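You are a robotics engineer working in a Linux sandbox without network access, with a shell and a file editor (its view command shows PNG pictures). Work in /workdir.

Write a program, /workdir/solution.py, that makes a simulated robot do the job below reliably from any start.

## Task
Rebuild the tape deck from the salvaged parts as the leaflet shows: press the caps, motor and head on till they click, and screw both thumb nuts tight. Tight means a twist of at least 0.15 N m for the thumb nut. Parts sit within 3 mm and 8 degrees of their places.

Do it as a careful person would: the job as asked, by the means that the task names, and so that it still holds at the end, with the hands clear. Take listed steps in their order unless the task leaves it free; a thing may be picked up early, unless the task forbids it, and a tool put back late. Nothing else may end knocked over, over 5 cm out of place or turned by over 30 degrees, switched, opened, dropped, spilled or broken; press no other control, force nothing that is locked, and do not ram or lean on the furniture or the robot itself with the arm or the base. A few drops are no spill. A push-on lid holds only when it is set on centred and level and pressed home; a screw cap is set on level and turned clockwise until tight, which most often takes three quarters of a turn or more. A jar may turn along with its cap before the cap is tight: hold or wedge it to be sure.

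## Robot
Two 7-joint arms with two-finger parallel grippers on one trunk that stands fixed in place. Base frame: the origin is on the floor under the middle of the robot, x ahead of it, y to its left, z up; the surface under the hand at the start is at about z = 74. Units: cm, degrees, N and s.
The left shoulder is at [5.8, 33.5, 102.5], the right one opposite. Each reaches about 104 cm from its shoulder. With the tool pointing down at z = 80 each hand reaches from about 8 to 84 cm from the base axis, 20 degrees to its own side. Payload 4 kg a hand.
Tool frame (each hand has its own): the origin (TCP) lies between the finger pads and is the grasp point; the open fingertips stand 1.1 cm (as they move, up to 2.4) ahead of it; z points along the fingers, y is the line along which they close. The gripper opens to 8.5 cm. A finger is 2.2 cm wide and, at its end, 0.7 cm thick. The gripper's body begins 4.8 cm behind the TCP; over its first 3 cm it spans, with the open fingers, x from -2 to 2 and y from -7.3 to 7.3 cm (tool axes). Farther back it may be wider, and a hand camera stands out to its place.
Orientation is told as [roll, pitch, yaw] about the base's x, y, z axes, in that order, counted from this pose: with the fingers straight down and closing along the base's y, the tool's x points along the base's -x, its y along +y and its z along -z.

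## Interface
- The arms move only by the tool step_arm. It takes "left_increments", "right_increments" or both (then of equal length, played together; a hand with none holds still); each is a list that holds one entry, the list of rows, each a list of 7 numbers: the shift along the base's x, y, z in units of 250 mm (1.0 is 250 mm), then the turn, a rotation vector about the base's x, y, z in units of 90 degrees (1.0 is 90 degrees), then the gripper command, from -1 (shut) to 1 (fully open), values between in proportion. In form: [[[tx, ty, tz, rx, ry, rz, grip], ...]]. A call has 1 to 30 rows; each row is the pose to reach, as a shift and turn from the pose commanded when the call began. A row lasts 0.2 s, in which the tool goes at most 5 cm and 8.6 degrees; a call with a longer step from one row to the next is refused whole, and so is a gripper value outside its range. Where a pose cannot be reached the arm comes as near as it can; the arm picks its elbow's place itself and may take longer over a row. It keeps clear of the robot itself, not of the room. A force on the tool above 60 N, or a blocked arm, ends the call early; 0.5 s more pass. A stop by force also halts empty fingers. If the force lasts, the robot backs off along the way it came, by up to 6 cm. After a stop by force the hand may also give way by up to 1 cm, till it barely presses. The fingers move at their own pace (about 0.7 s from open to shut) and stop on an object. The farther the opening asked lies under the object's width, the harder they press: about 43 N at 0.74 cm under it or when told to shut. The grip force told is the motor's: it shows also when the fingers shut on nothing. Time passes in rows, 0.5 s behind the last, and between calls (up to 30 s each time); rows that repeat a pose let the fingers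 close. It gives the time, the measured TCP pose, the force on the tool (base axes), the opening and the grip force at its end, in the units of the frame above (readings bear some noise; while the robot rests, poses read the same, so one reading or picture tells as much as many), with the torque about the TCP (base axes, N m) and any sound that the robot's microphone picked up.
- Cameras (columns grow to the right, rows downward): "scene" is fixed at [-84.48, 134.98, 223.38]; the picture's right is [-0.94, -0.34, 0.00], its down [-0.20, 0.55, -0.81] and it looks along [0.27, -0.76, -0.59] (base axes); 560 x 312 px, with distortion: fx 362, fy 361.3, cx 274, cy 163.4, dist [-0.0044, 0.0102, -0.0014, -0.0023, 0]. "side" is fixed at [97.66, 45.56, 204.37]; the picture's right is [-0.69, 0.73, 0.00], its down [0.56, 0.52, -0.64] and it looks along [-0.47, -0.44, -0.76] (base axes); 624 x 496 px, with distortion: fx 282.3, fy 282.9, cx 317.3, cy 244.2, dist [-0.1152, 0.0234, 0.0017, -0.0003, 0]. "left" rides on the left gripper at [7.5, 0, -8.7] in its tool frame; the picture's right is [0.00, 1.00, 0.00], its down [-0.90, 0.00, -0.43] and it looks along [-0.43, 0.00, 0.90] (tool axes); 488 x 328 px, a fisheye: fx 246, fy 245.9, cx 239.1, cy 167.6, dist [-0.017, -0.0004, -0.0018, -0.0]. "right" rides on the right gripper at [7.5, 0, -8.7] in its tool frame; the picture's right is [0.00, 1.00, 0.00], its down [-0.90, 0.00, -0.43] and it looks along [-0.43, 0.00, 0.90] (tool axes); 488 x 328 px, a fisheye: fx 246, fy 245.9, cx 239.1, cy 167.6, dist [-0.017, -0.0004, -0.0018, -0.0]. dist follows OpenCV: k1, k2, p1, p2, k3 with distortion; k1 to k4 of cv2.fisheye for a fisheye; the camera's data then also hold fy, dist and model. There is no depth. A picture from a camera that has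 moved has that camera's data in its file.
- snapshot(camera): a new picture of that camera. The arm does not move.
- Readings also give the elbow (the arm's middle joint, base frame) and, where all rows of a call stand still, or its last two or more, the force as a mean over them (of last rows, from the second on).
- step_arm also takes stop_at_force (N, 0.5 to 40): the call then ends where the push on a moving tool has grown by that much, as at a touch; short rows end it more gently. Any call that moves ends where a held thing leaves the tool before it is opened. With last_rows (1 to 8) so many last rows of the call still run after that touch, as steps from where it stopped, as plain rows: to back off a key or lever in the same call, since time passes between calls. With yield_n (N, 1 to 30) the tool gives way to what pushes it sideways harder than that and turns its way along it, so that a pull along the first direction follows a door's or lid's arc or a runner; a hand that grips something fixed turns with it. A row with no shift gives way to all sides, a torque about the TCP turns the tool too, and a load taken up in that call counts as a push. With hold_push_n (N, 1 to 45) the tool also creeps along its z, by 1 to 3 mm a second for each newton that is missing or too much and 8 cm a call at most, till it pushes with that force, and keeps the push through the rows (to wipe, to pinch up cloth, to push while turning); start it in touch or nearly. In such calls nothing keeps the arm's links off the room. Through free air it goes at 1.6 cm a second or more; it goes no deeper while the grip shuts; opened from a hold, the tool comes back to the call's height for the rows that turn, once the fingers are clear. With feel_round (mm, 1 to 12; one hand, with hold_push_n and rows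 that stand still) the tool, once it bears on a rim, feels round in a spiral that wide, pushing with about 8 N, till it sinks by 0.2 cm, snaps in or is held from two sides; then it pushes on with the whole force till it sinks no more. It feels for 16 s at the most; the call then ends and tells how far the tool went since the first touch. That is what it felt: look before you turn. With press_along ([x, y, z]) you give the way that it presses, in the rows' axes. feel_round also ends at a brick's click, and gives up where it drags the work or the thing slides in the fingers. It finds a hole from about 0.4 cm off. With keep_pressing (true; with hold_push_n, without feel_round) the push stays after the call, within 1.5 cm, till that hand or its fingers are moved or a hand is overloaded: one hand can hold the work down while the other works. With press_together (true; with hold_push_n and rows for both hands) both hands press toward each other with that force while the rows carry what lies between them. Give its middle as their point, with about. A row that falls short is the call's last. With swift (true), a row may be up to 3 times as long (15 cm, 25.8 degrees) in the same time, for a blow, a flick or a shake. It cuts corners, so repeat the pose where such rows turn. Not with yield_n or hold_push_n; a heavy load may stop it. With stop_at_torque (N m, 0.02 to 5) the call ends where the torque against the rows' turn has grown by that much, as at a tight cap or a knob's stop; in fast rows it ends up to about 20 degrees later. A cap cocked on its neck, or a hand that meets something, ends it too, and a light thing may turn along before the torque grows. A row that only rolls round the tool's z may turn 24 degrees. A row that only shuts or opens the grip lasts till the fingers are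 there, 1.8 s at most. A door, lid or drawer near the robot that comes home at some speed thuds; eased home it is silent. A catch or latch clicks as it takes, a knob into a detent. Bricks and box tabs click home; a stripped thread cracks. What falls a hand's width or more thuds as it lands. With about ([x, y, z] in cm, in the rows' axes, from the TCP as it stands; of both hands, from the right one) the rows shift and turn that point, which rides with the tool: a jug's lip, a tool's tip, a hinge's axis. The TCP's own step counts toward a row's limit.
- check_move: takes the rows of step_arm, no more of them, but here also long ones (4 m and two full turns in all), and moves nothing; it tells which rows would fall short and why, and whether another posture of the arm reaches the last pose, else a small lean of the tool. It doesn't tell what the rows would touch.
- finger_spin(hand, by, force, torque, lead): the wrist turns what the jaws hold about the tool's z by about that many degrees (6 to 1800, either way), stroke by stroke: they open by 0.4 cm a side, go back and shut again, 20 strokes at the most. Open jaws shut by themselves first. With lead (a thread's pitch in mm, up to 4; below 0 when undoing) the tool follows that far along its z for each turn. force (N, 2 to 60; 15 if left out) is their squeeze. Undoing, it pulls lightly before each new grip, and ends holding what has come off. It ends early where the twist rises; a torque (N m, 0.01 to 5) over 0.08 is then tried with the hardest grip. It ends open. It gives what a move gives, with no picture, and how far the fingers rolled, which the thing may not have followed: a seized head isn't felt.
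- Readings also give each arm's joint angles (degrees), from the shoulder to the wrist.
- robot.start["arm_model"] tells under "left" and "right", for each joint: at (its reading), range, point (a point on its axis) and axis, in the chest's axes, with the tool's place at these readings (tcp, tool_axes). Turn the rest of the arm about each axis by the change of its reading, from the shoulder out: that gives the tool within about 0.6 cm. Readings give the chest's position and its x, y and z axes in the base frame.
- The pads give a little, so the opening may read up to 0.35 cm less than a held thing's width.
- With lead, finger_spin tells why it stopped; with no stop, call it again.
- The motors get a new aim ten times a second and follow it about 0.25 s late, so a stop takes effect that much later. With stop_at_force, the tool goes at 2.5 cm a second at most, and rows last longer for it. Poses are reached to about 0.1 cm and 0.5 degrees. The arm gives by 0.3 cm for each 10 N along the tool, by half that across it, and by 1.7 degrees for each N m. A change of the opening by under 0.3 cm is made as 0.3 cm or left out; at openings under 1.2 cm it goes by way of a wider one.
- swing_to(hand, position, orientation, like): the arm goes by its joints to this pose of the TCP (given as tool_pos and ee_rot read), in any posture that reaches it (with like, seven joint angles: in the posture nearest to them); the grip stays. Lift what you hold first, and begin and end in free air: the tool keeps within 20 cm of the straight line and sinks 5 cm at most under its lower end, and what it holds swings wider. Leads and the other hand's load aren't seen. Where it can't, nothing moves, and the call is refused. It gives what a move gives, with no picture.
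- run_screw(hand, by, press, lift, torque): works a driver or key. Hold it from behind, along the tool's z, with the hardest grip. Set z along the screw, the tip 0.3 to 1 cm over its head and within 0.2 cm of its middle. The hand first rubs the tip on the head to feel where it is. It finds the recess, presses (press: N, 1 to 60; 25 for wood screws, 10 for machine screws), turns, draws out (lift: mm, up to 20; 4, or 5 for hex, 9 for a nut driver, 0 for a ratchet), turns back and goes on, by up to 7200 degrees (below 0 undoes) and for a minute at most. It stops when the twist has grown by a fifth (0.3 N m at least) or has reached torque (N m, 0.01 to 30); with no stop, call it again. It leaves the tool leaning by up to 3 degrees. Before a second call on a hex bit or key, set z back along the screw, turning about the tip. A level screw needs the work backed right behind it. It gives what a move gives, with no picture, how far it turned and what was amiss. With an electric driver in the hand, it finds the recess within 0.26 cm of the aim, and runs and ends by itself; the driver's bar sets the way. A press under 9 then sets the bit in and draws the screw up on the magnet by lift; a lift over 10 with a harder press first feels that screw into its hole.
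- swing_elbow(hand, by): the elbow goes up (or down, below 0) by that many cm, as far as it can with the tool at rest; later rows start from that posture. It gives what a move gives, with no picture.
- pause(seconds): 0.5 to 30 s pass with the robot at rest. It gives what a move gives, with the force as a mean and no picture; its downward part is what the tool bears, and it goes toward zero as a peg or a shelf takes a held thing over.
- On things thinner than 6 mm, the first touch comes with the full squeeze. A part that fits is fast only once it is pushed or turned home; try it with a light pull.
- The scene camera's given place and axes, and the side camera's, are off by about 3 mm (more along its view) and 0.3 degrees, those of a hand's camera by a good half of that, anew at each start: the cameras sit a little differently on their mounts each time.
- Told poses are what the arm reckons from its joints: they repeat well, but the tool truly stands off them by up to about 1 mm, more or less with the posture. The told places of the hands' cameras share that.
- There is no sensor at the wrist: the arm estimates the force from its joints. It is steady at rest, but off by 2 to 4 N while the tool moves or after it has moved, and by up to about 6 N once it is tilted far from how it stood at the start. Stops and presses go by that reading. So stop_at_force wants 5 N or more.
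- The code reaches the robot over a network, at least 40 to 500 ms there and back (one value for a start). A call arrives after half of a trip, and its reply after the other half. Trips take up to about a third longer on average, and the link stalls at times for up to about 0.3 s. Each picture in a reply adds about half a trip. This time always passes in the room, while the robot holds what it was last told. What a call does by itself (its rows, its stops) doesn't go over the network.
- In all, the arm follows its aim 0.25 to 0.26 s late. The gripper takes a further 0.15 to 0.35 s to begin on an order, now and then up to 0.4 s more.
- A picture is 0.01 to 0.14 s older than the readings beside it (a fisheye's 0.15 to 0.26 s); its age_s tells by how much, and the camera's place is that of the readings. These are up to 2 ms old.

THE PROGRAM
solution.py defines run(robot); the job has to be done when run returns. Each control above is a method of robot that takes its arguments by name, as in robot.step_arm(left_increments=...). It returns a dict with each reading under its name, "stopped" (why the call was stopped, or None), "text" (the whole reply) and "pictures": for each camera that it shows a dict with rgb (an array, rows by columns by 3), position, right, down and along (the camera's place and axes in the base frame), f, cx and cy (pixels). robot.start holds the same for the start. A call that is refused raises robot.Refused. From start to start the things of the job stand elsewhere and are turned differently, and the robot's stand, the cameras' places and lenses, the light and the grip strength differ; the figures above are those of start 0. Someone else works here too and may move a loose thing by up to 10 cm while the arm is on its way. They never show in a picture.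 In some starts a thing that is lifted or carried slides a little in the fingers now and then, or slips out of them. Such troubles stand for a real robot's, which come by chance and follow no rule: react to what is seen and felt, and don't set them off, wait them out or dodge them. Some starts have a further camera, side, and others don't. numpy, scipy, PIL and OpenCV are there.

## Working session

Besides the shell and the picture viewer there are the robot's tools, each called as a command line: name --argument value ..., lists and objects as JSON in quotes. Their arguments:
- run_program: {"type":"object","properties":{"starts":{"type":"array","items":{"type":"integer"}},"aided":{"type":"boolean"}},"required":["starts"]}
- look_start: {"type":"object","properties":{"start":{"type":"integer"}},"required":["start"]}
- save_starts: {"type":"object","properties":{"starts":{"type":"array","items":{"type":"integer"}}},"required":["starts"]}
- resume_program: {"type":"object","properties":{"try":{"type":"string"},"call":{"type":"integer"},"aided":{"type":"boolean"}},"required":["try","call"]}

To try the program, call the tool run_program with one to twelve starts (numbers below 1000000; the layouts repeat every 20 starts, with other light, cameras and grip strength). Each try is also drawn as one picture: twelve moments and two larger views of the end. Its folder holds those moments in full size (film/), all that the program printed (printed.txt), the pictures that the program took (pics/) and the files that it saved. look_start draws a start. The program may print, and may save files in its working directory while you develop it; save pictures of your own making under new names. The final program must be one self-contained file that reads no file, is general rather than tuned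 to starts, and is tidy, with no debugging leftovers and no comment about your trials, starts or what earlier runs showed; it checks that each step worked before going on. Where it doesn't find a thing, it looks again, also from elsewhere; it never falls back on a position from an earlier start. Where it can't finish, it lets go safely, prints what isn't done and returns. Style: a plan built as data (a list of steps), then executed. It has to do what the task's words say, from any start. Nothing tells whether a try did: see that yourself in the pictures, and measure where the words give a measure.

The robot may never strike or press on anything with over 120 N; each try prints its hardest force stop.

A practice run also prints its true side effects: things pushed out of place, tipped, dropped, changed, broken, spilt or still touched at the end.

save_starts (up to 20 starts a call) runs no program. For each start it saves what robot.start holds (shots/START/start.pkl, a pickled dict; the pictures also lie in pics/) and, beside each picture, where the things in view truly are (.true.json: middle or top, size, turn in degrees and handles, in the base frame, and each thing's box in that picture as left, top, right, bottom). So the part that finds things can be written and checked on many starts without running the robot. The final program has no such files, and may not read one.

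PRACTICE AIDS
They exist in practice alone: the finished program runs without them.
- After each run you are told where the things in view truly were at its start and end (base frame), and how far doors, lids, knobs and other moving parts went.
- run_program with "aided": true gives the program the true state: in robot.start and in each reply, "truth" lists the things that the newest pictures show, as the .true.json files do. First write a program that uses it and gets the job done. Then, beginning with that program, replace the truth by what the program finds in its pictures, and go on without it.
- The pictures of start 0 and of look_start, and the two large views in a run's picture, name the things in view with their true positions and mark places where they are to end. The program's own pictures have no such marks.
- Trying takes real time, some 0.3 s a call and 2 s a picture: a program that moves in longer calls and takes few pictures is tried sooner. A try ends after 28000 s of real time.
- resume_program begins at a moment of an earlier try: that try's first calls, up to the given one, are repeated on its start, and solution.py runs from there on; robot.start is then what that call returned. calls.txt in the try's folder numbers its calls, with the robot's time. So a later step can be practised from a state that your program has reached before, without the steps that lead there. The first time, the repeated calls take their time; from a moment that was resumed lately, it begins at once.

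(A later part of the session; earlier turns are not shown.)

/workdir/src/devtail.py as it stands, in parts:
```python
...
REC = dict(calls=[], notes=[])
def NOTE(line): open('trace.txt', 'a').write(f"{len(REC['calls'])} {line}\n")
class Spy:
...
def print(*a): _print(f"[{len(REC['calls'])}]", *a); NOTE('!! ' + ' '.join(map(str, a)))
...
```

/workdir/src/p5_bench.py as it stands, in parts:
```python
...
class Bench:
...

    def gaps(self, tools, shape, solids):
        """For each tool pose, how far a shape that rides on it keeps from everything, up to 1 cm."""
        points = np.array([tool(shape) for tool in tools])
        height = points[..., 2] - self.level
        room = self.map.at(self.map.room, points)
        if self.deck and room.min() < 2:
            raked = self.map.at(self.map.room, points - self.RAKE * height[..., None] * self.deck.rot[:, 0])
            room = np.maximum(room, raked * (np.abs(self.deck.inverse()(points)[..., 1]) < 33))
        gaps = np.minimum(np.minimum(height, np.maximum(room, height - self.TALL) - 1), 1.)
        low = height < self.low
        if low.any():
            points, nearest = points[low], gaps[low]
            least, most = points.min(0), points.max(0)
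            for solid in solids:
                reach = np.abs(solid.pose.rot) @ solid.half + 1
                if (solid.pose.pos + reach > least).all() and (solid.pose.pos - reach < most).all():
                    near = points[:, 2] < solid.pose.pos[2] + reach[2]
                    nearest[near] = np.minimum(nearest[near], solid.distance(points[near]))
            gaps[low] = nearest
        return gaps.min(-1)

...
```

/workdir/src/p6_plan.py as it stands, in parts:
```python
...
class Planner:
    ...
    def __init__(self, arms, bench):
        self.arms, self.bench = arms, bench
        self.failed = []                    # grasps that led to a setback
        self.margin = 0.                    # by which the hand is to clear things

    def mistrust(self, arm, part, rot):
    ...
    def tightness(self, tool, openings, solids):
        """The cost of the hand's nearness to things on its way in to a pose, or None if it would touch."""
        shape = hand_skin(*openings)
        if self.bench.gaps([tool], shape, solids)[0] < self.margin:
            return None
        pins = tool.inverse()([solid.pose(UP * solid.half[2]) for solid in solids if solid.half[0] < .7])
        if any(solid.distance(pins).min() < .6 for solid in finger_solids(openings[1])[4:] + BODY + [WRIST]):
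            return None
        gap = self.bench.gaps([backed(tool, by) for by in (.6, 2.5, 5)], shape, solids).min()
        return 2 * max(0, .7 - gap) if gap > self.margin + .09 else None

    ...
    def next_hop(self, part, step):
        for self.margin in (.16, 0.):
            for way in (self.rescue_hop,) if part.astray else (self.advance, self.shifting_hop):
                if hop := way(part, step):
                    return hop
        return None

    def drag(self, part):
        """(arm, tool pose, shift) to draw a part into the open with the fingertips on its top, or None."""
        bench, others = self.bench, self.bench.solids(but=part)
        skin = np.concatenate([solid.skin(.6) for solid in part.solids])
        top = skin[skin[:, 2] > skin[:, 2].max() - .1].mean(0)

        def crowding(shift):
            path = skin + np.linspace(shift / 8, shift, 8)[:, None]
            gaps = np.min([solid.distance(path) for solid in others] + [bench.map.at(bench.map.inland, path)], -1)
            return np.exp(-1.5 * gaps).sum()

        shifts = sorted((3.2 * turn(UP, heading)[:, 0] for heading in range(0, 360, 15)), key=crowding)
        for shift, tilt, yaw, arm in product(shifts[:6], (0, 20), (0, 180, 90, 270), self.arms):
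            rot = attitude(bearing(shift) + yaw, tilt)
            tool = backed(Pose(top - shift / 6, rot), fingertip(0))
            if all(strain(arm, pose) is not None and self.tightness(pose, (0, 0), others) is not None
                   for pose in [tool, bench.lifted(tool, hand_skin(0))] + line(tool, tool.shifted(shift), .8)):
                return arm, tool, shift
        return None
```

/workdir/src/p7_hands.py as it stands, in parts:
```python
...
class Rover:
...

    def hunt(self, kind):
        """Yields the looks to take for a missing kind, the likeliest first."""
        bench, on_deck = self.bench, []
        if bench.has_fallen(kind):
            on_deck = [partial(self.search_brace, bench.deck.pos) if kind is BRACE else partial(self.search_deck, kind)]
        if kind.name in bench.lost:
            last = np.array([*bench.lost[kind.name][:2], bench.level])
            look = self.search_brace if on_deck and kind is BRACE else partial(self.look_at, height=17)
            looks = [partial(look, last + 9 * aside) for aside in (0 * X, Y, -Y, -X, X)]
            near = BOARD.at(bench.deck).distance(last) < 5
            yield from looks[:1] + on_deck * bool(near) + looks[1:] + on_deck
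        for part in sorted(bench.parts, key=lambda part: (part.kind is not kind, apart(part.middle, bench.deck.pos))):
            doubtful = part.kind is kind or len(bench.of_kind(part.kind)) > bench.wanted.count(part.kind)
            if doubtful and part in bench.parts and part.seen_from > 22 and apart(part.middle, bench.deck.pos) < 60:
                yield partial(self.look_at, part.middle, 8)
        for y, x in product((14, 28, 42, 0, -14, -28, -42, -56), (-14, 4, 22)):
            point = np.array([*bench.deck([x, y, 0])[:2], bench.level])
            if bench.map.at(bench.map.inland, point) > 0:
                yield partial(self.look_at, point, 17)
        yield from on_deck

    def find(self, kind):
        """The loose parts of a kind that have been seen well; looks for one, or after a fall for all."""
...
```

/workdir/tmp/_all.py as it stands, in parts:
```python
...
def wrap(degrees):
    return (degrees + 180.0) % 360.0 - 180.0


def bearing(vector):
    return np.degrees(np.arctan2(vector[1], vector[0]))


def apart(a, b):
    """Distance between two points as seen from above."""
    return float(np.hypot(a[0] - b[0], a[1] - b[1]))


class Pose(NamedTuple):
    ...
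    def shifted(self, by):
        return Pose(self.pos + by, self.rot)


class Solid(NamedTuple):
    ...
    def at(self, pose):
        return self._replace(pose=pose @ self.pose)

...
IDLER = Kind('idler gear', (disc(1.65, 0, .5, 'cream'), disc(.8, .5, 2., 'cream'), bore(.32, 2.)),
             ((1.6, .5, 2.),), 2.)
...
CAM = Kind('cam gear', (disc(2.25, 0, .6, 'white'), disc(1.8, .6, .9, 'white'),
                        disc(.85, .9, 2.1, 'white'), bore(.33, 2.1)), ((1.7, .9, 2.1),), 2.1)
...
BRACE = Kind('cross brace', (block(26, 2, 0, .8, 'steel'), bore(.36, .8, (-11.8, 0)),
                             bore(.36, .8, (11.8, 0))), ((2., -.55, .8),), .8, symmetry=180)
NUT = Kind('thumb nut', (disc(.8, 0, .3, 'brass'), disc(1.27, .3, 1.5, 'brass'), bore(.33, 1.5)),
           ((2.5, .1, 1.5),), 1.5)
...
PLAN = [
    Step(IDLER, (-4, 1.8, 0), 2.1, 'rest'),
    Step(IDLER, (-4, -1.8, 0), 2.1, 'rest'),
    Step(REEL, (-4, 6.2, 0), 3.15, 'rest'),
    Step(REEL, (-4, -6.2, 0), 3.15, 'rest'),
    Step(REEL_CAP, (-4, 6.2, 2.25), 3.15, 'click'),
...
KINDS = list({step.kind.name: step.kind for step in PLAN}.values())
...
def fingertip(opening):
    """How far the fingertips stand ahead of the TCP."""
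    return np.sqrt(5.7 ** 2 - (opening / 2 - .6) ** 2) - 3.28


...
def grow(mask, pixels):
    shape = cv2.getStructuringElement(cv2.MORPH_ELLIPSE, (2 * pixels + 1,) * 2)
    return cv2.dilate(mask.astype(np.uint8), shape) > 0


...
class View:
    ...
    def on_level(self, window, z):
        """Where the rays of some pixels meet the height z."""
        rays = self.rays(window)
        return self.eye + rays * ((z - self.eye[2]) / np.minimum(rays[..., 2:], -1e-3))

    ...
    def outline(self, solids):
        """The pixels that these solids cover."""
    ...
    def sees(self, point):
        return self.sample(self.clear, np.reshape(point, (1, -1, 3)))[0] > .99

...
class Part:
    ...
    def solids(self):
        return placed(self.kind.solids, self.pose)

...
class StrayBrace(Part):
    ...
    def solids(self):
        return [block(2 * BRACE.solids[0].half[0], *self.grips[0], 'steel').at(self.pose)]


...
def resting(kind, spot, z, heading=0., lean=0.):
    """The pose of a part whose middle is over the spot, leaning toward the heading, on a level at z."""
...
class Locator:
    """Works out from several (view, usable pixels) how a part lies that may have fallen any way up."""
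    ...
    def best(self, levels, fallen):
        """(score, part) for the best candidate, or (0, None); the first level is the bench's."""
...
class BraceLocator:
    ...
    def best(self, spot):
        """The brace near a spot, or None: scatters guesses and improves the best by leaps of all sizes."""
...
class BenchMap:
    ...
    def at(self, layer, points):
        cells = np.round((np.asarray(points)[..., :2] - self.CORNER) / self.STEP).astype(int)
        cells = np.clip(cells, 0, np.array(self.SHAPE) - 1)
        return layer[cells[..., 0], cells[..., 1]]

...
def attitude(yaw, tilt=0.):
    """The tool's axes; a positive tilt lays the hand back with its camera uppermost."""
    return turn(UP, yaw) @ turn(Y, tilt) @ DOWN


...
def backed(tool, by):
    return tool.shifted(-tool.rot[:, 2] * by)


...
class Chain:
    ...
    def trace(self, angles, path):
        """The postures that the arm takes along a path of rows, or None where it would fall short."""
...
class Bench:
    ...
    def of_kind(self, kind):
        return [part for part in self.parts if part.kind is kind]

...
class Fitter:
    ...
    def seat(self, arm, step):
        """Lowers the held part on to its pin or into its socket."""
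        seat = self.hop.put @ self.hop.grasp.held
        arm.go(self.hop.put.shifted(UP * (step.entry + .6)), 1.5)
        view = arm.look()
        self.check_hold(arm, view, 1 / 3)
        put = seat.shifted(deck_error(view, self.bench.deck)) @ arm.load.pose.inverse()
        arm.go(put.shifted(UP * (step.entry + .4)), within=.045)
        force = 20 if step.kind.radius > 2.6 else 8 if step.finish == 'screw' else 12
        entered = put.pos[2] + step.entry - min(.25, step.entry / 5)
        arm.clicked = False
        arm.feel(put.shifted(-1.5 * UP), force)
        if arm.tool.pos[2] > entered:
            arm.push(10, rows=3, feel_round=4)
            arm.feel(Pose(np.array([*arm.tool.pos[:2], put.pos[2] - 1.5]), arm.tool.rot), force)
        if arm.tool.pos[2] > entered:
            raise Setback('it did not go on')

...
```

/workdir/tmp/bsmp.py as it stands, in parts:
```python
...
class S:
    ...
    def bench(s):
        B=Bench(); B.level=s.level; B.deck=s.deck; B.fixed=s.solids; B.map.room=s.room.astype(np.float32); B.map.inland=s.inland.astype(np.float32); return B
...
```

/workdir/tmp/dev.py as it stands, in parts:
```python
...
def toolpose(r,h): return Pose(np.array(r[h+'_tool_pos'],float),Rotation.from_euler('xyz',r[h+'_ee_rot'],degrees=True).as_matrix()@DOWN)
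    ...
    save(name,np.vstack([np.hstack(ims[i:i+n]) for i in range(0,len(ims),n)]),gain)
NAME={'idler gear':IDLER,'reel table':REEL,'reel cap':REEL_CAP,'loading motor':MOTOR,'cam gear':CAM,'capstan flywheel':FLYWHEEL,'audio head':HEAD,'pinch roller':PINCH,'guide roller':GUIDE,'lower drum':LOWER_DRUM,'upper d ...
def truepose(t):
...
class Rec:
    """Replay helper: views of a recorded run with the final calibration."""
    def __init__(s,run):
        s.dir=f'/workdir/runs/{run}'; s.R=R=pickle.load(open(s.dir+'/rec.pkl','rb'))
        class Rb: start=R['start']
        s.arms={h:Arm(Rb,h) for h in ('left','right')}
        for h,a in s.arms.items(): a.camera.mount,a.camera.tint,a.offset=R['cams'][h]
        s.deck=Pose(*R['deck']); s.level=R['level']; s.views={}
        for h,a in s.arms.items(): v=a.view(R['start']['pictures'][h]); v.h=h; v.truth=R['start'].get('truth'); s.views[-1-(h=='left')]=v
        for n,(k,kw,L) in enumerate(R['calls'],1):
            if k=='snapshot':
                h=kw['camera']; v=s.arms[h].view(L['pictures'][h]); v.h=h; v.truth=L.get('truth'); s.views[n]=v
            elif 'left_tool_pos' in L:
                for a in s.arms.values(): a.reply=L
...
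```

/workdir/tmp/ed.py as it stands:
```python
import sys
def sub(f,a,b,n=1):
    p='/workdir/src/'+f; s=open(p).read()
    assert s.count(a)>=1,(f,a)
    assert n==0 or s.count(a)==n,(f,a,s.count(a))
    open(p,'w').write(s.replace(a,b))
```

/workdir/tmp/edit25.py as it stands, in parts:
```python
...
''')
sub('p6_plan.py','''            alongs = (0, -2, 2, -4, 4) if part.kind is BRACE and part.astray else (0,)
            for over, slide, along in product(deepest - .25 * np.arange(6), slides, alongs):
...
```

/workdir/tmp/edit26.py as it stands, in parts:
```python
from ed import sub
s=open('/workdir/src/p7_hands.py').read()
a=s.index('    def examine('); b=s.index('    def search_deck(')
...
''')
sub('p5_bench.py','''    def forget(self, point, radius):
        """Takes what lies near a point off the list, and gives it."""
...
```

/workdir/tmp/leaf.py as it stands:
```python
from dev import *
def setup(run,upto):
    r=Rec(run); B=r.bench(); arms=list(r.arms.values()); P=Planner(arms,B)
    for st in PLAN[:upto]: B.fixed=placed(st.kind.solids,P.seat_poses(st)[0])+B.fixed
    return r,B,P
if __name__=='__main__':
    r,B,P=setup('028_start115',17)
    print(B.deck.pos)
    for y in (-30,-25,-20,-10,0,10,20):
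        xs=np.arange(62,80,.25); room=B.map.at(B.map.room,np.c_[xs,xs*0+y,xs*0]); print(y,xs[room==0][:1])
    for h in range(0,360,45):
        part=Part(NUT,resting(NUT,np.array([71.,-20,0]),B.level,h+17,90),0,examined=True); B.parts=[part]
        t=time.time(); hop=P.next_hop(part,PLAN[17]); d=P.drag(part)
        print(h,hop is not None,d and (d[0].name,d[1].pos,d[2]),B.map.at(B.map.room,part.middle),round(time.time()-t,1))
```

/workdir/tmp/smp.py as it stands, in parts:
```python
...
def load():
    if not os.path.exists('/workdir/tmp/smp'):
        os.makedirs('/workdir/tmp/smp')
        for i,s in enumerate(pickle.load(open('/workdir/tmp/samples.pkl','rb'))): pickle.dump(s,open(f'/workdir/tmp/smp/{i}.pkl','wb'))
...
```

```bash
cd /workdir; python3 - <<'E'
import sys; sys.path.insert(0,'tmp')
from ed import sub
sub('p5_bench.py','''    def gaps(self, tools, shape, solids):
        """For each tool pose, how far a shape that rides on it keeps from everything, up to 1 cm."""
''','''    def gaps(self, tools, shape, solids, berth=1.):
        """For each tool pose, how far a shape that rides on it keeps from everything, up to 1 cm.

        The berth is a further distance to be kept from tall things, whose shapes are not known.
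        """
''')
sub('p5_bench.py',"np.maximum(room, height - self.TALL) - 1), 1.)","np.maximum(room, height - self.TALL) - berth), 1.)")
sub('p6_plan.py',"""        self.margin = 0.                    # by which the hand is to clear things
""","""        self.margin, self.berth = 0., 1.    # by which the hand is to clear all things, and tall ones further
""")
sub('p6_plan.py',"self.bench.gaps([tool], shape, solids)[0] < self.margin","self.bench.gaps([tool], shape, solids, self.berth)[0] < self.margin")
sub('p6_plan.py',"for by in (.6, 2.5, 5)], shape, solids).min()","for by in (.6, 2.5, 5)], shape, solids, self.berth).min()")
sub('p6_plan.py',"for self.margin in (.16, 0.):","for self.margin, self.berth in ((.16, 1.), (0., 1.), (0., .3)):")
sub('p6_plan.py',"""        for shift, tilt, yaw, arm in product(shifts[:6], (0, 20), (0, 180, 90, 270), self.arms):
            rot = attitude(bearing(shift) + yaw, tilt)
            tool = backed(Pose(top - shift / 6, rot), fingertip(0))
""","""        for lead, tilt, shift, yaw, arm in product((-1, 0, 1), (0, 20, -20, 35), shifts[:6], (0, 180, 90, 270),
                                                   self.arms):
            tool = backed(Pose(top + lead * shift / 6, attitude(bearing(shift) + yaw, tilt)), fingertip(0))
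""")
E
cd tmp; cat > t1.py <<'E'
from leaf import *
import multiprocessing as mp
def one(run):
    rng=np.random.default_rng(1); out=[]
    for upto in (17,13,10,11,15,6):
        r,B,P=setup(run,upto); st=PLAN[upto]; k=st.kind
        for _ in range(2):
            for _ in range(20):
                y=B.deck.pos[1]+rng.uniform(-20,20); xs=np.arange(B.deck.pos[0]+8,B.deck.pos[0]+35,.1); room=B.map.at(B.map.room,np.c_[xs,xs*0+y,xs*0])
                if (room==0).any(): break
            h=90+rng.normal(0,25)+180*rng.integers(2); ext=abs(np.sin(np.radians(h)))*k.radius+abs(np.cos(np.radians(h)))*k.length/2*.8
            x=xs[room<=ext][0]
            part=Part(k,resting(k,np.array([x,y,0]),B.level,h,90),0,examined=True); B.parts=[part]
            t=time.time(); hop=P.next_hop(part,st); d=None if hop else P.drag(part)
            tl=lambda T: round(np.degrees(np.arccos(-T.rot[2,2])))
            out.append(f"{k.name[:5]}@{x:.0f},{y:.0f}:"+(f'hop{P.berth}' if hop else f'drag{tl(d[1])}' if d else 'NONE')+f'({time.time()-t:.0f}s)')
    return run+' '+' '.join(out)
with mp.Pool(2) as p:
    for l in p.imap(one,['028_start115','028_start117','028_start120','028_start121','026_start84','026_start87']): print(l,flush=True)
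E
OMP_NUM_THREADS=1 timeout 570 python3 t1.py
```

```text
028_start115 thumb@74,-5:hop0.3(3s) thumb@72,-13:hop0.3(8s) lower@72,-9:hop1.0(5s) lower@75,5:hop1.0(1s) pinch@73,-12:hop0.3(4s) pinch@74,-7:drag35(3s) guide@74,-9:drag20(2s) guide@77,5:drag20(2s) drum @74,-6:drag20(2s) drum @76,4:hop0.3(2s) motor@72,-14:hop0.3(3s) motor@74,-4:hop1.0(2s)
028_start117 thumb@73,-5:hop1.0(13s) thumb@71,13:hop0.3(2s) lower@72,-8:hop1.0(2s) lower@71,-3:hop1.0(2s) pinch@72,5:hop0.3(3s) pinch@72,6:drag20(3s) guide@73,-7:drag20(3s) guide@75,-17:drag20(2s) drum @72,5:hop0.3(5s) drum @73,14:hop0.3(6s) motor@72,4:hop0.3(3s) motor@74,-19:hop1.0(4s)
028_start120 thumb@80,6:hop0.3(19s) thumb@81,-2:hop1.0(5s) lower@79,1:hop1.0(1s) lower@79,15:hop1.0(0s) pinch@81,-2:hop0.3(2s) pinch@81,3:drag20(1s) guide@81,1:drag35(2s) guide@82,15:drag35(1s) drum @81,5:drag20(2s) drum @80,14:hop0.3(2s) motor@81,-4:hop1.0(1s) motor@80,6:hop0.3(3s)
028_start121 thumb@70,5:hop0.3(7s) thumb@72,23:drag0(2s) lower@68,2:hop1.0(2s) lower@68,7:hop1.0(8s) pinch@71,15:drag20(2s) pinch@71,16:drag20(3s) guide@70,3:hop0.3(22s) guide@69,-7:hop0.3(5s) drum @71,15:hop0.3(5s) drum @72,24:drag35(4s) motor@71,14:hop1.0(1s) motor@68,-9:hop1.0(2s)
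026_start84 thumb@82,0:hop0.3(9s) thumb@83,-8:hop1.0(5s) lower@79,13:hop1.0(1s) lower@83,-19:hop1.0(1s) pinch@82,2:drag35(1s) pinch@83,-8:hop0.3(2s) guide@84,-15:drag20(1s) guide@84,-9:drag20(1s) drum @83,-9:drag20(2s) drum @82,9:hop0.3(2s) motor@83,-9:hop1.0(1s) motor@81,1:hop0.3(2s)
026_start87 thumb@68,-10:hop0.3(5s) thumb@67,-18:hop0.3(8s) lower@68,3:hop1.0(2s) lower@65,-29:hop1.0(9s) pinch@68,-9:hop0.3(4s) pinch@68,-18:drag35(4s) guide@67,-25:hop0.3(28s) guide@68,-20:hop0.3(5s) drum @67,-19:drag0(5s) drum @69,-1:hop1.0(3s) motor@67,-19:hop0.3(4s) motor@68,-9:hop1.0(3s)
```

```bash
cd /workdir; python3 - <<'E'
import sys; sys.path.insert(0,'tmp')
from ed import sub
sub('p7_hands.py',"""        for part in sorted(bench.parts, key=lambda part: (part.kind is not kind, apart(part.middle, bench.deck.pos))):
            doubtful = part.kind is kind or len(bench.of_kind(part.kind)) > bench.wanted.count(part.kind)
            if doubtful and part in bench.parts and part.seen_from > 22 and apart(part.middle, bench.deck.pos) < 60:
                yield partial(self.look_at, part.middle, 8)
        for y, x in""","""        yield from self.second_looks(kind)
        for y, x in""")
sub('p7_hands.py',"""                yield partial(self.look_at, point, 17)
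        yield from on_deck
""","""                yield partial(self.look_at, point, 17)
        yield from self.second_looks(kind)
        yield from on_deck
""")
sub('p7_hands.py',"""    def hunt(self, kind):
""","""    def second_looks(self, kind):
        \"\"\"Yields closer looks at what seems to be of a kind, or is listed more often than the kit has it.\"\"\"
        bench = self.bench
        for part in sorted(bench.parts, key=lambda part: (part.kind is not kind, apart(part.middle, bench.deck.pos))):
            doubtful = part.kind is kind or len(bench.of_kind(part.kind)) > bench.wanted.count(part.kind)
            if doubtful and part in bench.parts and not part.examined and apart(part.middle, bench.deck.pos) < 60:
                if part.seen_from > 22:
                    yield partial(self.look_at, part.middle, 8)
                elif BRACE not in (kind, part.kind) and .5 < part.kind.radius / kind.radius < 2:
                    yield partial(self.examine, kind, part.middle)

    def hunt(self, kind):
""")
E
cd tmp; cat > t1.py <<'E'
from dev import *
def test(run,kind,c,ns=None):
    r=Rec(run); B=r.bench(); c=np.array(c)
    if ns is None:
        ns=[n for n,v in r.views.items() if n>0 and v.sees(c)[0] and np.linalg.norm(v.eye-c)<26 and v.truth and any(apart(t['centre'],c)<.2 for t in v.truth)][:3]
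    views=[r.views[n] for n in ns]
    close=[(v,v.clear&~grow(v.outline(B.solids()),2)&(B.map.at(B.map.inland,v.on_level(np.s_[:,:],B.level))>0)) for v in views]
    print(run,kind.name,ns,end=': ')
    for k in KINDS:
        if k is not BRACE and .5<k.radius/kind.radius<2:
            s,p=Locator(close,k,c,B.solids()).best([B.level],False)
            if p: print(f'{k.name} {s:.0f} lean {p.lean:.0f}',end='; ')
    print()
test('028_start112',IDLER,[44.9,4.5,75.2],[139,186,190])
test('028_start112',IDLER,[44.9,4.5,75.2],[78,139,190])
test('028_start112',CAM,[44.5,19.9,75.0],[115,186,139])
test('028_start112',NUT,[49.1,-4.3,74.7],[78,139,190])
E
python3 t1.py
```

```text
028_start112 idler gear [139, 186, 190]: idler gear 319 lean 0; motor 103 lean 0; 
028_start112 idler gear [78, 139, 190]: idler gear 354 lean 0; motor 125 lean 0; 
028_start112 cam gear [115, 186, 139]: idler gear 178 lean 0; reel table 421 lean 0; motor 149 lean 90; cam gear 516 lean 0; 
028_start112 thumb nut [78, 139, 190]: guide roller 89 lean 0; drum cap 146 lean 0; thumb nut 311 lean 0; 
```

```bash
cd /workdir/tmp; cat > hd.py <<'E'
from dev import *
import re
for p in sorted(glob.glob('../runs/02[2-8]*/trace.txt')):
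    run=p.split('/')[-2]; L=open(p).read().split('\n'); 
    if run.startswith('025'): continue
    R=pickle.load(open(p.replace('trace.txt','rec.pkl'),'rb'))
    T0=[t for t in R['start'].get('truth') or [] if 'brace' in t['name']]
    notes=[x for x in R['notes'] if x['kind']=='audio head']
    for x in notes:
        n=x['n']; k,kw,rep=R['calls'][n-1]; T=[t for t in rep.get('truth') or [] if 'head' in t['name']]
        if not T or not T0: continue
        deck=np.array(T0[0]['centre'])-[10.5,29,0]; seat=deck[:2]+[6.2,-4.8]; c=np.array(T[0]['centre'])
        if apart(c,seat)>1.5: continue
        after=[l for l in L if l and n<int(l.split()[0])<n+9]
        res='FAIL' if any('did not go on' in l for l in after) else 'spiral' if any('push 10' in l for l in after) else 'ok'
        prev=[c2 for c2 in R['calls'][:n] if c2[0]!='snapshot'][-1][2]; tool=toolpose(prev,x['arm']); off=R['cams'][x['arm']][2]
        est=(tool.shifted(off)@Pose(*x['seen'])); D=Pose(*R['deck'])
        err=(c[:2]-seat)-(est.pos[:2]-D([6.2,-4.8,0])[:2])
        print(run,n,res,'err',err.round(2),'yaw',wrap(4*T[0]['yaw'])/4,'tilt',T[0]['tilt'],'hand yaw',round(bearing(tool.rot[:,1])-90),'slide',(x['seen'][0]-x['held'][0]).round(2))
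E
python3 hd.py
```

```text
Traceback (most recent call last):
  File "/workdir/tmp/hd.py", line 10, in <module>
    n=x['n']; k,kw,rep=R['calls'][n-1]; T=[t for t in rep.get('truth') or [] if 'head' in t['name']]
      ~^^^^^
KeyError: 'n'
```

```bash
cd /workdir/tmp; sed -i "s/if x\['kind'\]=='audio head'\]/if x.get('kind')=='audio head' and 'n' in x]/" hd.py; python3 hd.py; cd ..; grep -c "audio head: it did not go on" runs/0{1[6-9],2[0-8]}*/printed.txt runs/02[2-8]*/trace.txt | grep -v ":0"
```

```text
022_start42 223 spiral err [ 0.08 -0.07] yaw 0.0 tilt 0 hand yaw 90 slide [0.03 0.1  0.  ]
022_start49 147 ok err [0.02 0.03] yaw 0.0 tilt 0 hand yaw -90 slide [0.   0.01 0.  ]
022_start50 298 spiral err [0.05 0.06] yaw 0.0 tilt 0 hand yaw -90 slide [ 0.01 -0.14  0.  ]
022_start58 194 ok err [0.09 0.04] yaw 0.0 tilt 0 hand yaw -180 slide [ 0.03 -0.03  0.  ]
023_start61 855 ok err [0.   0.09] yaw 0.0 tilt 1 hand yaw -90 slide [-0.01 -0.    0.  ]
023_start62 1088 ok err [-0.03  0.17] yaw 0.0 tilt 0 hand yaw -90 slide [0.   0.02 0.  ]
023_start64 1300 ok err [0.05 0.09] yaw 0.0 tilt 0 hand yaw -90 slide [0.01 0.02 0.  ]
023_start67 888 ok err [-0.03  0.05] yaw 0.0 tilt 0 hand yaw -90 slide [-0.02  0.04  0.  ]
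023_start69 862 ok err [0.04 0.15] yaw 0.0 tilt 1 hand yaw -90 slide [0.   0.05 0.  ]
023_start70 895 spiral err [0.04 0.16] yaw 1.0 tilt 0 hand yaw -90 slide [0.03 0.02 0.  ]
023_start73 742 ok err [0.06 0.04] yaw 1.0 tilt 0 hand yaw -180 slide [-0.05  0.09  0.  ]
023_start75 704 ok err [ 0.01 -0.04] yaw 0.0 tilt 0 hand yaw 90 slide [0.03 0.12 0.  ]
024_start76 1078 spiral err [0.07 0.14] yaw 0.0 tilt 0 hand yaw -90 slide [ 0.   -0.01 -0.  ]
024_start77 581 ok err [0.05 0.04] yaw 0.0 tilt 0 hand yaw -270 slide [ 0.05 -0.01  0.  ]
024_start78 480 ok err [ 0.01 -0.11] yaw 0.0 tilt 0 hand yaw 90 slide [ 0.03 -0.03  0.  ]
024_start79 492 ok err [0.03 0.13] yaw 0.0 tilt 0 hand yaw -90 slide [-0.02 -0.06 -0.  ]
024_start80 441 ok err [0.03 0.07] yaw -1.0 tilt 0 hand yaw -90 slide [-0.02  0.07  0.  ]
024_start81 504 ok err [-0.   -0.08] yaw 0.0 tilt 0 hand yaw -270 slide [0.02 0.03 0.  ]
024_start82 816 ok err [0.03 0.03] yaw 1.0 tilt 0 hand yaw -90 slide [-0.02 -0.01 -0.  ]
024_start83 680 ok err [-0.05 -0.01] yaw 0.0 tilt 0 hand yaw 0 slide [-0.01 -0.02  0.  ]
026_start84 522 ok err [ 0.02 -0.02] yaw 0.0 tilt 1 hand yaw 90 slide [0.   0.03 0.  ]
026_start85 737 ok err [0.01 0.11] yaw 0.0 tilt 0 hand yaw -90 slide [-0.   -0.01  0.  ]
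026_start86 571 spiral err [0.04 0.03] yaw 0.0 tilt 0 hand yaw -90 slide [0.   0.01 0.  ]
026_start87 1276 ok err [0.08 0.05] yaw 0.0 tilt 0 hand yaw -90 slide [-0.02  0.05  0.  ]
026_start88 437 ok err [ 0.04 -0.1 ] yaw 0.0 tilt 0 hand yaw 90 slide [-0. -0. -0.]
026_start89 764 spiral err [0.03 0.1 ] yaw 0.0 tilt 0 hand yaw -90 slide [ 0.01 -0.02  0.  ]
026_start90 567 spiral err [-0.04  0.11] yaw 0.0 tilt 0 hand yaw -90 slide [ 0.04 -0.01  0.  ]
026_start91 624 FAIL err [-0.    0.06] yaw 0.0 tilt 0 hand yaw -90 slide [0.   0.08 0.  ]
026_start91 650 FAIL err [0.13 0.08] yaw 0.0 tilt 0 hand yaw -180 slide [ 0.02 -0.03  0.  ]
026_start91 678 FAIL err [0.02 0.  ] yaw 0.0 tilt 0 hand yaw -270 slide [ 0.   -0.05  0.  ]
026_start91 720 spiral err [-0.03  0.13] yaw 1.0 tilt 0 hand yaw -90 slide [ 0.03 -0.15  0.  ]
028_start115 454 FAIL err [0.06 0.34] yaw 0.0 tilt 1 hand yaw 90 slide [0.3  0.02 0.  ]
028_start115 484 ok err [ 0.13 -0.03] yaw 0.0 tilt 0 hand yaw -180 slide [-0.   -0.06  0.  ]
028_start117 368 FAIL err [-0.01  0.01] yaw 0.0 tilt 1 hand yaw -270 slide [ 0.02 -0.02  0.  ]
028_start117 396 spiral err [ 0.14 -0.03] yaw 0.0 tilt 1 hand yaw -180 slide [ 0.01 -0.    0.  ]
028_start120 375 spiral err [0.02 0.06] yaw 0.0 tilt 0 hand yaw -90 slide [ 0.   -0.03  0.  ]
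028_start121 404 FAIL err [-0.02  0.06] yaw 0.0 tilt 0 hand yaw -270 slide [ 0.06 -0.03  0.  ]
028_start121 432 spiral err [0.09 0.05] yaw 0.0 tilt 0 hand yaw -180 slide [0. 0. 0.]
runs/017_start16/printed.txt:2
runs/017_start6/printed.txt:3
runs/018_start24/printed.txt:1
runs/027_start121/printed.txt:1
runs/028_start115/printed.txt:1
runs/028_start117/printed.txt:1
runs/028_start121/printed.txt:1
runs/026_start91/trace.txt:3
runs/028_start115/trace.txt:1
runs/028_start117/trace.txt:1
runs/028_start121/trace.txt:1
```

```bash
cd /workdir/tmp; cat > hd2.py <<'E'
from dev import *
for run,n in [('028_start117',368),('028_start117',396),('028_start121',404),('028_start121',432),('026_start91',624),('026_start91',650),('026_start91',678),('028_start120',375),('026_start88',437),('024_start79',492),('026_start90',567),('026_start86',571)]:
    R=pickle.load(open(f'../runs/{run}/rec.pkl','rb')); D=Pose(*R['deck']); x=[x for x in R['notes'] if x['n']==n][0]; h=x['arm']; off=R['cams'][h][2]
    print(run,n,'deck z',D.pos[2].round(2),'off',off, 'held',x['seen'][0])
    for m in range(n+1,n+8):
        k,kw,L=R['calls'][m-1]
        if k!='step_arm': continue
        tool=toolpose(L,h).shifted(off); base=(tool@Pose(*x['seen'])).pos-D([6.2,-4.8,0]); T=[t for t in L.get('truth') or [] if 'head' in t['name']]
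        print('   ',m,base,L[h+'_force'],{a:b for a,b in kw.items() if 'incr' not in a},(L['stopped'] or '')[:40],T and (T[0]['centre'],T[0]['foot_top_z']))
E
python3 hd2.py
```

```text
028_start117 368 deck z 76.6 off [ 0.15 -0.01 -0.03] held [-0.01  0.11  3.45]
    369 [-0.02  0.02  1.07] [-2.0, 1.0, -2.1] {}  ([58.2, -9.8, 79.0], [77.7, 80.3])
    370 [-0.01  0.04  1.08] [-0.5, 1.3, -2.1] {}  ([58.2, -9.8, 79.0], [77.7, 80.3])
    371 [0.01 0.   1.07] [-2.0, 0.8, -1.3] {}  ([58.2, -9.8, 79.0], [77.7, 80.3])
    372 [ 0.   -0.02  1.08] [-2.4, 1.6, -3.1] {}  ([58.2, -9.9, 79.0], [77.7, 80.3])
    373 [-0.01  0.07  0.61] [-2.1, 1.4, 0.6] {'stop_at_force': 12} stopped in row 7 (right hand): the force ([58.2, -9.8, 78.5], [77.2, 79.8])
    374 [-0.04  0.05  0.59] [-1.5, 1.1, -1.6] {'hold_push_n': 10, 'feel_round': 4} stopped in row 3 (right hand): it sank a ([58.2, -9.8, 78.5], [77.2, 79.8])
    375 [-0.04  0.05  0.6 ] [-2.3, 1.0, -1.1] {'stop_at_force': 12} stopped in row 5 (right hand): the force ([58.2, -9.8, 78.5], [77.2, 79.8])
028_start117 396 deck z 76.6 off [ 0.15 -0.01 -0.03] held [-0.02  0.09  3.47]
    397 [0.03 0.04 1.13] [-1.8, -0.2, -2.2] {}  ([58.3, -9.8, 79.0], [77.7, 80.3])
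    398 [-0.03  0.01  1.08] [-1.4, 0.7, -2.9] {}  ([58.3, -9.8, 79.0], [77.7, 80.3])
    399 [-0.02  0.07  1.08] [-0.5, 1.7, -1.6] {}  ([58.3, -9.7, 79.0], [77.7, 80.3])
    400 [-0.04 -0.02  1.11] [-3.2, 1.0, -1.0] {}  ([58.3, -9.8, 79.0], [77.7, 80.3])
    401 [-0.09  0.01  0.6 ] [-4.7, 0.4, 0.2] {'stop_at_force': 12} stopped in row 8 (right hand): the force ([58.2, -9.8, 78.5], [77.2, 79.8])
    402 [-0.09  0.02  0.52] [0.2, 2.0, 5.7] {'hold_push_n': 10, 'feel_round': 4}  ([58.1, -9.8, 78.4], [77.1, 79.8])
    403 [-0.11  0.02  0.41] [0.4, 2.4, -0.5] {'stop_at_force': 12} stopped in row 6 (right hand): the force ([58.1, -9.8, 78.3], [77.0, 79.7])
028_start121 404 deck z 76.62 off [ 0.05 -0.09 -0.01] held [0.   0.17 3.44]
    405 [0.02 0.08 1.06] [0.6, -0.1, 0.8] {}  ([53.3, 0.3, 79.0], [77.7, 80.3])
    406 [-0.    0.07  1.05] [1.2, 0.1, 0.5] {}  ([53.2, 0.3, 79.0], [77.6, 80.3])
    407 [-0.   -0.02  1.15] [0.5, 0.5, 0.2] {}  ([53.2, 0.3, 79.1], [77.7, 80.4])
    408 [-0.01  0.13  1.05] [0.4, 0.7, -0.4] {}  ([53.2, 0.4, 79.0], [77.7, 80.3])
    409 [-0.04 -0.02  0.75] [-1.2, -2.9, 2.8] {'stop_at_force': 12} stopped in row 7 (right hand): the force ([53.2, 0.2, 78.7], [77.4, 80.0])
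    410 [-0.04 -0.05  0.58] [0.9, -0.6, 0.0] {'hold_push_n': 10, 'feel_round': 4} stopped in row 3 (right hand): it sank a ([53.2, 0.2, 78.5], [77.1, 79.8])
    411 [-0.04 -0.05  0.59] [0.9, -0.2, 0.1] {'stop_at_force': 12} stopped in row 5 (right hand): the force ([53.2, 0.2, 78.5], [77.1, 79.8])
028_start121 432 deck z 76.62 off [ 0.05 -0.09 -0.01] held [-0.01  0.01  3.37]
    433 [-0.04 -0.03  1.07] [-0.6, 0.8, 0.6] {}  ([53.2, 0.2, 79.0], [77.6, 80.3])
    434 [ 0.05 -0.04  1.05] [-0.4, 0.6, 0.0] {}  ([53.3, 0.2, 78.9], [77.6, 80.3])
    435 [-0.1   0.06  1.16] [0.6, 0.6, -0.4] {}  ([53.2, 0.3, 79.0], [77.7, 80.3])
    436 [ 0.07 -0.01  1.12] [1.2, -0.1, -0.8] {}  ([53.3, 0.3, 79.0], [77.7, 80.3])
    437 [-0.05 -0.05  0.76] [-2.0, -0.5, 2.2] {'stop_at_force': 12} stopped in row 8 (right hand): the force ([53.2, 0.2, 78.6], [77.3, 79.9])
    438 [-0.08 -0.06  0.52] [-3.0, 0.7, 3.9] {'hold_push_n': 10, 'feel_round': 4}  ([53.2, 0.2, 78.4], [77.1, 79.7])
    439 [-0.07 -0.06  0.54] [-1.5, 1.3, 0.9] {'stop_at_force': 12} stopped in row 5 (right hand): the force ([53.2, 0.2, 78.4], [77.1, 79.8])
026_start91 624 deck z 76.57 off [-0.07 -0.07 -0.03] held [-0.01  0.02  3.4 ]
    625 [ 0.   -0.02  1.06] [0.3, 0.7, 0.3] {}  ([63.2, 0.3, 79.0], [77.6, 80.3])
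    626 [ 0.01 -0.04  1.13] [0.0, -0.5, 0.4] {}  ([63.2, 0.3, 79.0], [77.7, 80.3])
    627 [-0.05 -0.09  0.61] [0.2, 0.5, 2.1] {'stop_at_force': 12} stopped in row 9 (right hand): the force ([63.2, 0.2, 78.5], [77.2, 79.8])
    628 [-0.02 -0.11  0.56] [0.3, 0.3, 1.8] {'hold_push_n': 10, 'feel_round': 4} stopped in row 3 (right hand): it sank a ([63.2, 0.2, 78.5], [77.1, 79.8])
    629 [-0.02 -0.1   0.58] [0.6, -0.5, 1.4] {'stop_at_force': 12} stopped in row 6 (right hand): the force ([63.2, 0.2, 78.5], [77.1, 79.8])
    630 [-0.03 -0.1   0.58] [0.5, -0.2, 1.4] {}  ([63.2, 0.2, 78.5], [77.1, 79.8])
    631 [ 0.02 -0.11  4.27] [0.1, 0.8, 0.0] {}  ([63.2, 0.1, 82.2], [80.8, 83.5])
026_start91 650 deck z 76.57 off [-0.07 -0.07 -0.03] held [-0.02 -0.18  3.45]
    651 [0.04 0.03 1.15] [0.1, -0.3, 0.1] {}  ([63.4, 0.2, 79.0], [77.7, 80.4])
    652 [-0.06  0.07  1.01] [0.1, -0.4, -0.2] {}  ([63.3, 0.3, 78.9], [77.6, 80.2])
    653 [-0.07  0.07  1.13] [-0.3, -0.3, 0.5] {}  ([63.3, 0.3, 79.0], [77.7, 80.3])
    654 [-0.01 -0.08  1.14] [-0.3, 1.3, 0.4] {}  ([63.3, 0.2, 79.0], [77.7, 80.3])
    655 [-0.14 -0.04  0.64] [-0.1, 0.0, 1.1] {'stop_at_force': 12} stopped in row 8 (right hand): the force ([63.2, 0.2, 78.5], [77.2, 79.8])
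    656 [-0.14 -0.01  0.59] [-0.3, 0.4, 0.9] {'hold_push_n': 10, 'feel_round': 4} stopped in row 3 (right hand): it sank a ([63.2, 0.2, 78.5], [77.1, 79.8])
    657 [-0.14 -0.    0.61] [0.2, 0.0, 1.3] {'stop_at_force': 12} stopped in row 6 (right hand): the force ([63.2, 0.2, 78.5], [77.1, 79.9])
026_start91 678 deck z 76.57 off [-0.07 -0.07 -0.03] held [-0.   0.   3.4]
    679 [ 0.03 -0.    1.11] [-0.6, -0.4, 2.2] {}  ([63.3, 0.2, 79.0], [77.7, 80.3])
    680 [0.04 0.01 1.13] [-0.4, 0.0, 2.5] {}  ([63.3, 0.2, 79.0], [77.7, 80.3])
    681 [-0.1  -0.01  1.1 ] [-0.1, 0.7, 0.9] {}  ([63.1, 0.2, 79.0], [77.7, 80.3])
    682 [-0.01 -0.05  1.08] [-0.2, 0.7, -0.4] {}  ([63.2, 0.1, 79.0], [77.7, 80.3])
    683 [-0.04  0.    0.6 ] [0.1, 0.2, 2.5] {'stop_at_force': 12} stopped in row 8 (right hand): the force ([63.2, 0.2, 78.5], [77.2, 79.8])
    684 [-0.03  0.02  0.62] [0.0, 0.9, 1.4] {'hold_push_n': 10, 'feel_round': 4} stopped in row 3 (right hand): it sank a ([63.2, 0.2, 78.5], [77.2, 79.8])
    685 [-0.03  0.02  0.61] [-0.8, 0.5, 2.3] {'stop_at_force': 12} stopped in row 6 (right hand): the force ([63.2, 0.2, 78.5], [77.2, 79.8])
028_start120 375 deck z 76.61 off [-0.12 -0.04 -0.  ] held [0.06 0.09 3.48]
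    376 [-0.03  0.    1.13] [1.9, 1.9, -1.7] {}  ([68.2, 0.3, 79.0], [77.7, 80.3])
    377 [ 0.04 -0.08  1.13] [0.4, 1.2, -2.2] {}  ([68.2, 0.2, 79.0], [77.7, 80.3])
    378 [-0.06  0.03  1.08] [-1.5, 2.6, -1.1] {}  ([68.2, 0.3, 79.0], [77.7, 80.3])
    379 [ 0.02 -0.06  1.07] [-1.8, 2.0, -1.4] {}  ([68.3, 0.2, 79.0], [77.7, 80.3])
    380 [-0.   -0.05  0.57] [-1.8, 1.8, -0.7] {'stop_at_force': 12} stopped in row 9 (right hand): the force ([68.2, 0.2, 78.5], [77.2, 79.8])
    381 [-0.01 -0.09  0.53] [-0.2, 1.2, 0.8] {'hold_push_n': 10, 'feel_round': 4} stopped in row 3 (right hand): it sank a ([68.1, 0.2, 78.4], [77.1, 79.8])
    382 [-0.01 -0.09  0.55] [0.0, 0.9, 0.6] {'stop_at_force': 12} stopped in row 6 (right hand): the force ([68.1, 0.2, 78.5], [77.1, 79.8])
026_start88 437 deck z 76.59 off [0.02 0.11 0.06] held [-0.01 -0.09  3.47]
    438 [-0.04  0.03  1.14] [1.7, -1.4, 1.5] {}  ([63.2, -9.9, 79.1], [77.8, 80.4])
    439 [-0.02  0.11  0.38] [2.0, -0.8, 0.8] {'stop_at_force': 12} stopped in row 9 (right hand): the force ([63.2, -9.8, 78.3], [77.0, 79.6])
    440 [-0.    0.1   0.41] [0.6, -0.8, 2.7] {}  ([63.2, -9.8, 78.3], [77.0, 79.6])
    441 [0.03 0.11 2.57] [0.3, -2.1, 2.9] {}  ([63.2, -9.8, 78.3], [77.0, 79.6])
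    442 [0.03 0.1  2.56] [0.3, -2.2, 2.9] {}  ([63.2, -9.8, 78.3], [77.0, 79.6])
    443 [0.03 0.1  2.56] [-0.6, -2.4, 4.4] {}  ([63.2, -9.8, 78.3], [77.0, 79.6])
    444 [-0.05  0.03  1.92] [-0.1, 0.3, 2.6] {'stop_at_force': 7} stopped in row 12 (right hand): the forc ([63.3, -9.8, 78.3], [76.9, 79.6])
024_start79 492 deck z 76.59 off [-0.06  0.1  -0.  ] held [-0.01  0.1   3.45]
    493 [-0.05  0.03  1.11] [1.7, 1.2, 0.4] {}  ([58.2, -9.7, 79.0], [77.7, 80.3])
    494 [ 0.04 -0.02  1.14] [0.2, 0.1, -0.2] {}  ([58.3, -9.7, 79.0], [77.7, 80.3])
    495 [ 0.01 -0.02  1.12] [0.5, 0.1, -0.2] {}  ([58.3, -9.7, 79.0], [77.7, 80.3])
    496 [-0.02 -0.07  0.35] [0.3, 0.7, 0.1] {'stop_at_force': 12} stopped in row 9 (right hand): the force ([58.2, -9.8, 78.3], [77.0, 79.6])
    497 [-0.07 -0.01  0.4 ] [-0.6, 0.1, 0.4] {}  ([58.2, -9.8, 78.3], [77.0, 79.6])
    498 [0.03 0.05 2.56] [0.3, 1.7, -0.7] {}  ([58.2, -9.8, 78.3], [77.0, 79.6])
    499 [0.03 0.05 2.56] [0.2, 1.8, -0.6] {}  ([58.2, -9.8, 78.3], [77.0, 79.6])
026_start90 567 deck z 76.53 off [ 0.11 -0.09  0.05] held [ 0.04 -0.09  3.45]
    568 [0.07 0.03 1.08] [-0.6, -0.2, -2.0] {}  ([68.3, 0.4, 79.0], [77.7, 80.3])
    569 [-0.06 -0.08  1.09] [-0.6, 0.2, -2.0] {}  ([68.2, 0.3, 79.0], [77.7, 80.3])
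    570 [0.09 0.02 1.13] [-0.2, 0.6, -2.1] {}  ([68.3, 0.4, 79.0], [77.7, 80.3])
    571 [-0.05 -0.02  1.13] [0.2, 0.5, -2.0] {}  ([68.1, 0.3, 79.0], [77.7, 80.3])
    572 [ 0.   -0.13  0.58] [-1.5, -0.4, -1.4] {'stop_at_force': 12} stopped in row 8 (right hand): the force ([68.2, 0.2, 78.5], [77.2, 79.8])
    573 [ 0.01 -0.14  0.5 ] [-1.5, -3.7, 11.1] {'hold_push_n': 10, 'feel_round': 4}  ([68.2, 0.2, 78.4], [77.1, 79.8])
    574 [-0.01 -0.12  0.33] [2.6, -0.6, -0.3] {'stop_at_force': 12} stopped in row 7 (right hand): the force ([68.2, 0.2, 78.2], [76.9, 79.6])
026_start86 571 deck z 76.61 off [-0.03  0.11  0.01] held [-0.01  0.12  3.41]
    572 [-0.02 -0.03  1.18] [-0.1, 1.8, -0.9] {}  ([68.2, -4.8, 79.1], [77.8, 80.4])
    573 [0.04 0.01 1.05] [-0.7, 1.2, -1.0] {}  ([68.3, -4.7, 78.9], [77.6, 80.3])
    574 [0.01 0.07 1.13] [-0.2, 1.3, -0.2] {}  ([68.2, -4.7, 79.0], [77.7, 80.4])
    575 [-0.04 -0.06  1.06] [0.6, 2.0, -0.6] {}  ([68.2, -4.8, 79.0], [77.7, 80.3])
    576 [-0.04 -0.05  0.63] [0.3, -0.1, 2.7] {'stop_at_force': 12} stopped in row 7 (right hand): the force ([68.2, -4.8, 78.5], [77.2, 79.8])
    577 [-0.06 -0.05  0.52] [0.9, 1.6, -0.7] {'hold_push_n': 10, 'feel_round': 4} stopped in row 3 (right hand): it sank a ([68.1, -4.8, 78.4], [77.1, 79.8])
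    578 [-0.06 -0.05  0.53] [1.4, 2.1, -0.4] {'stop_at_force': 12} stopped in row 6 (right hand): the force ([68.1, -4.8, 78.4], [77.1, 79.8])
```

```bash
cd /workdir && ls && cat build.sh && wc -l src/*.py && grep -n "entered" src/*.py
```

```text
build.sh
pics
runs
shots
solution.py
solution_027.py
src
src_bak_015
src_bak_017
src_bak_018
src_bak_020
src_bak_023
src_bak_024
src_bak_025
src_bak_026
src_bak_027
start0
tmp
#!/bin/sh
# build.sh [dev [extra.py]]
cd /workdir
if [ "$1" = dev ]; then cat src/p[0-9]_*.py src/devtail.py $2 > solution.py; else cat src/p[0-9]_*.py > solution.py; fi
python3 -c "import ast;ast.parse(open('solution.py').read())" && wc -l solution.py
    59 src/arm0.py
    64 src/devtail.py
    22 src/e0.py
   238 src/p1_base.py
   272 src/p2_view.py
   477 src/p3_find.py
   209 src/p4_arm.py
   192 src/p5_bench.py
   291 src/p6_plan.py
   222 src/p7_hands.py
   316 src/p8_work.py
    73 src/x_data.py
    34 src/x_drop.py
    56 src/x_drop2.py
     6 src/x_survey.py
  2531 total
src/p8_work.py:190:        entered = put.pos[2] + step.entry - min(.25, step.entry / 5)
src/p8_work.py:193:        if arm.tool.pos[2] > entered:
src/p8_work.py:196:        if arm.tool.pos[2] > entered:
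```

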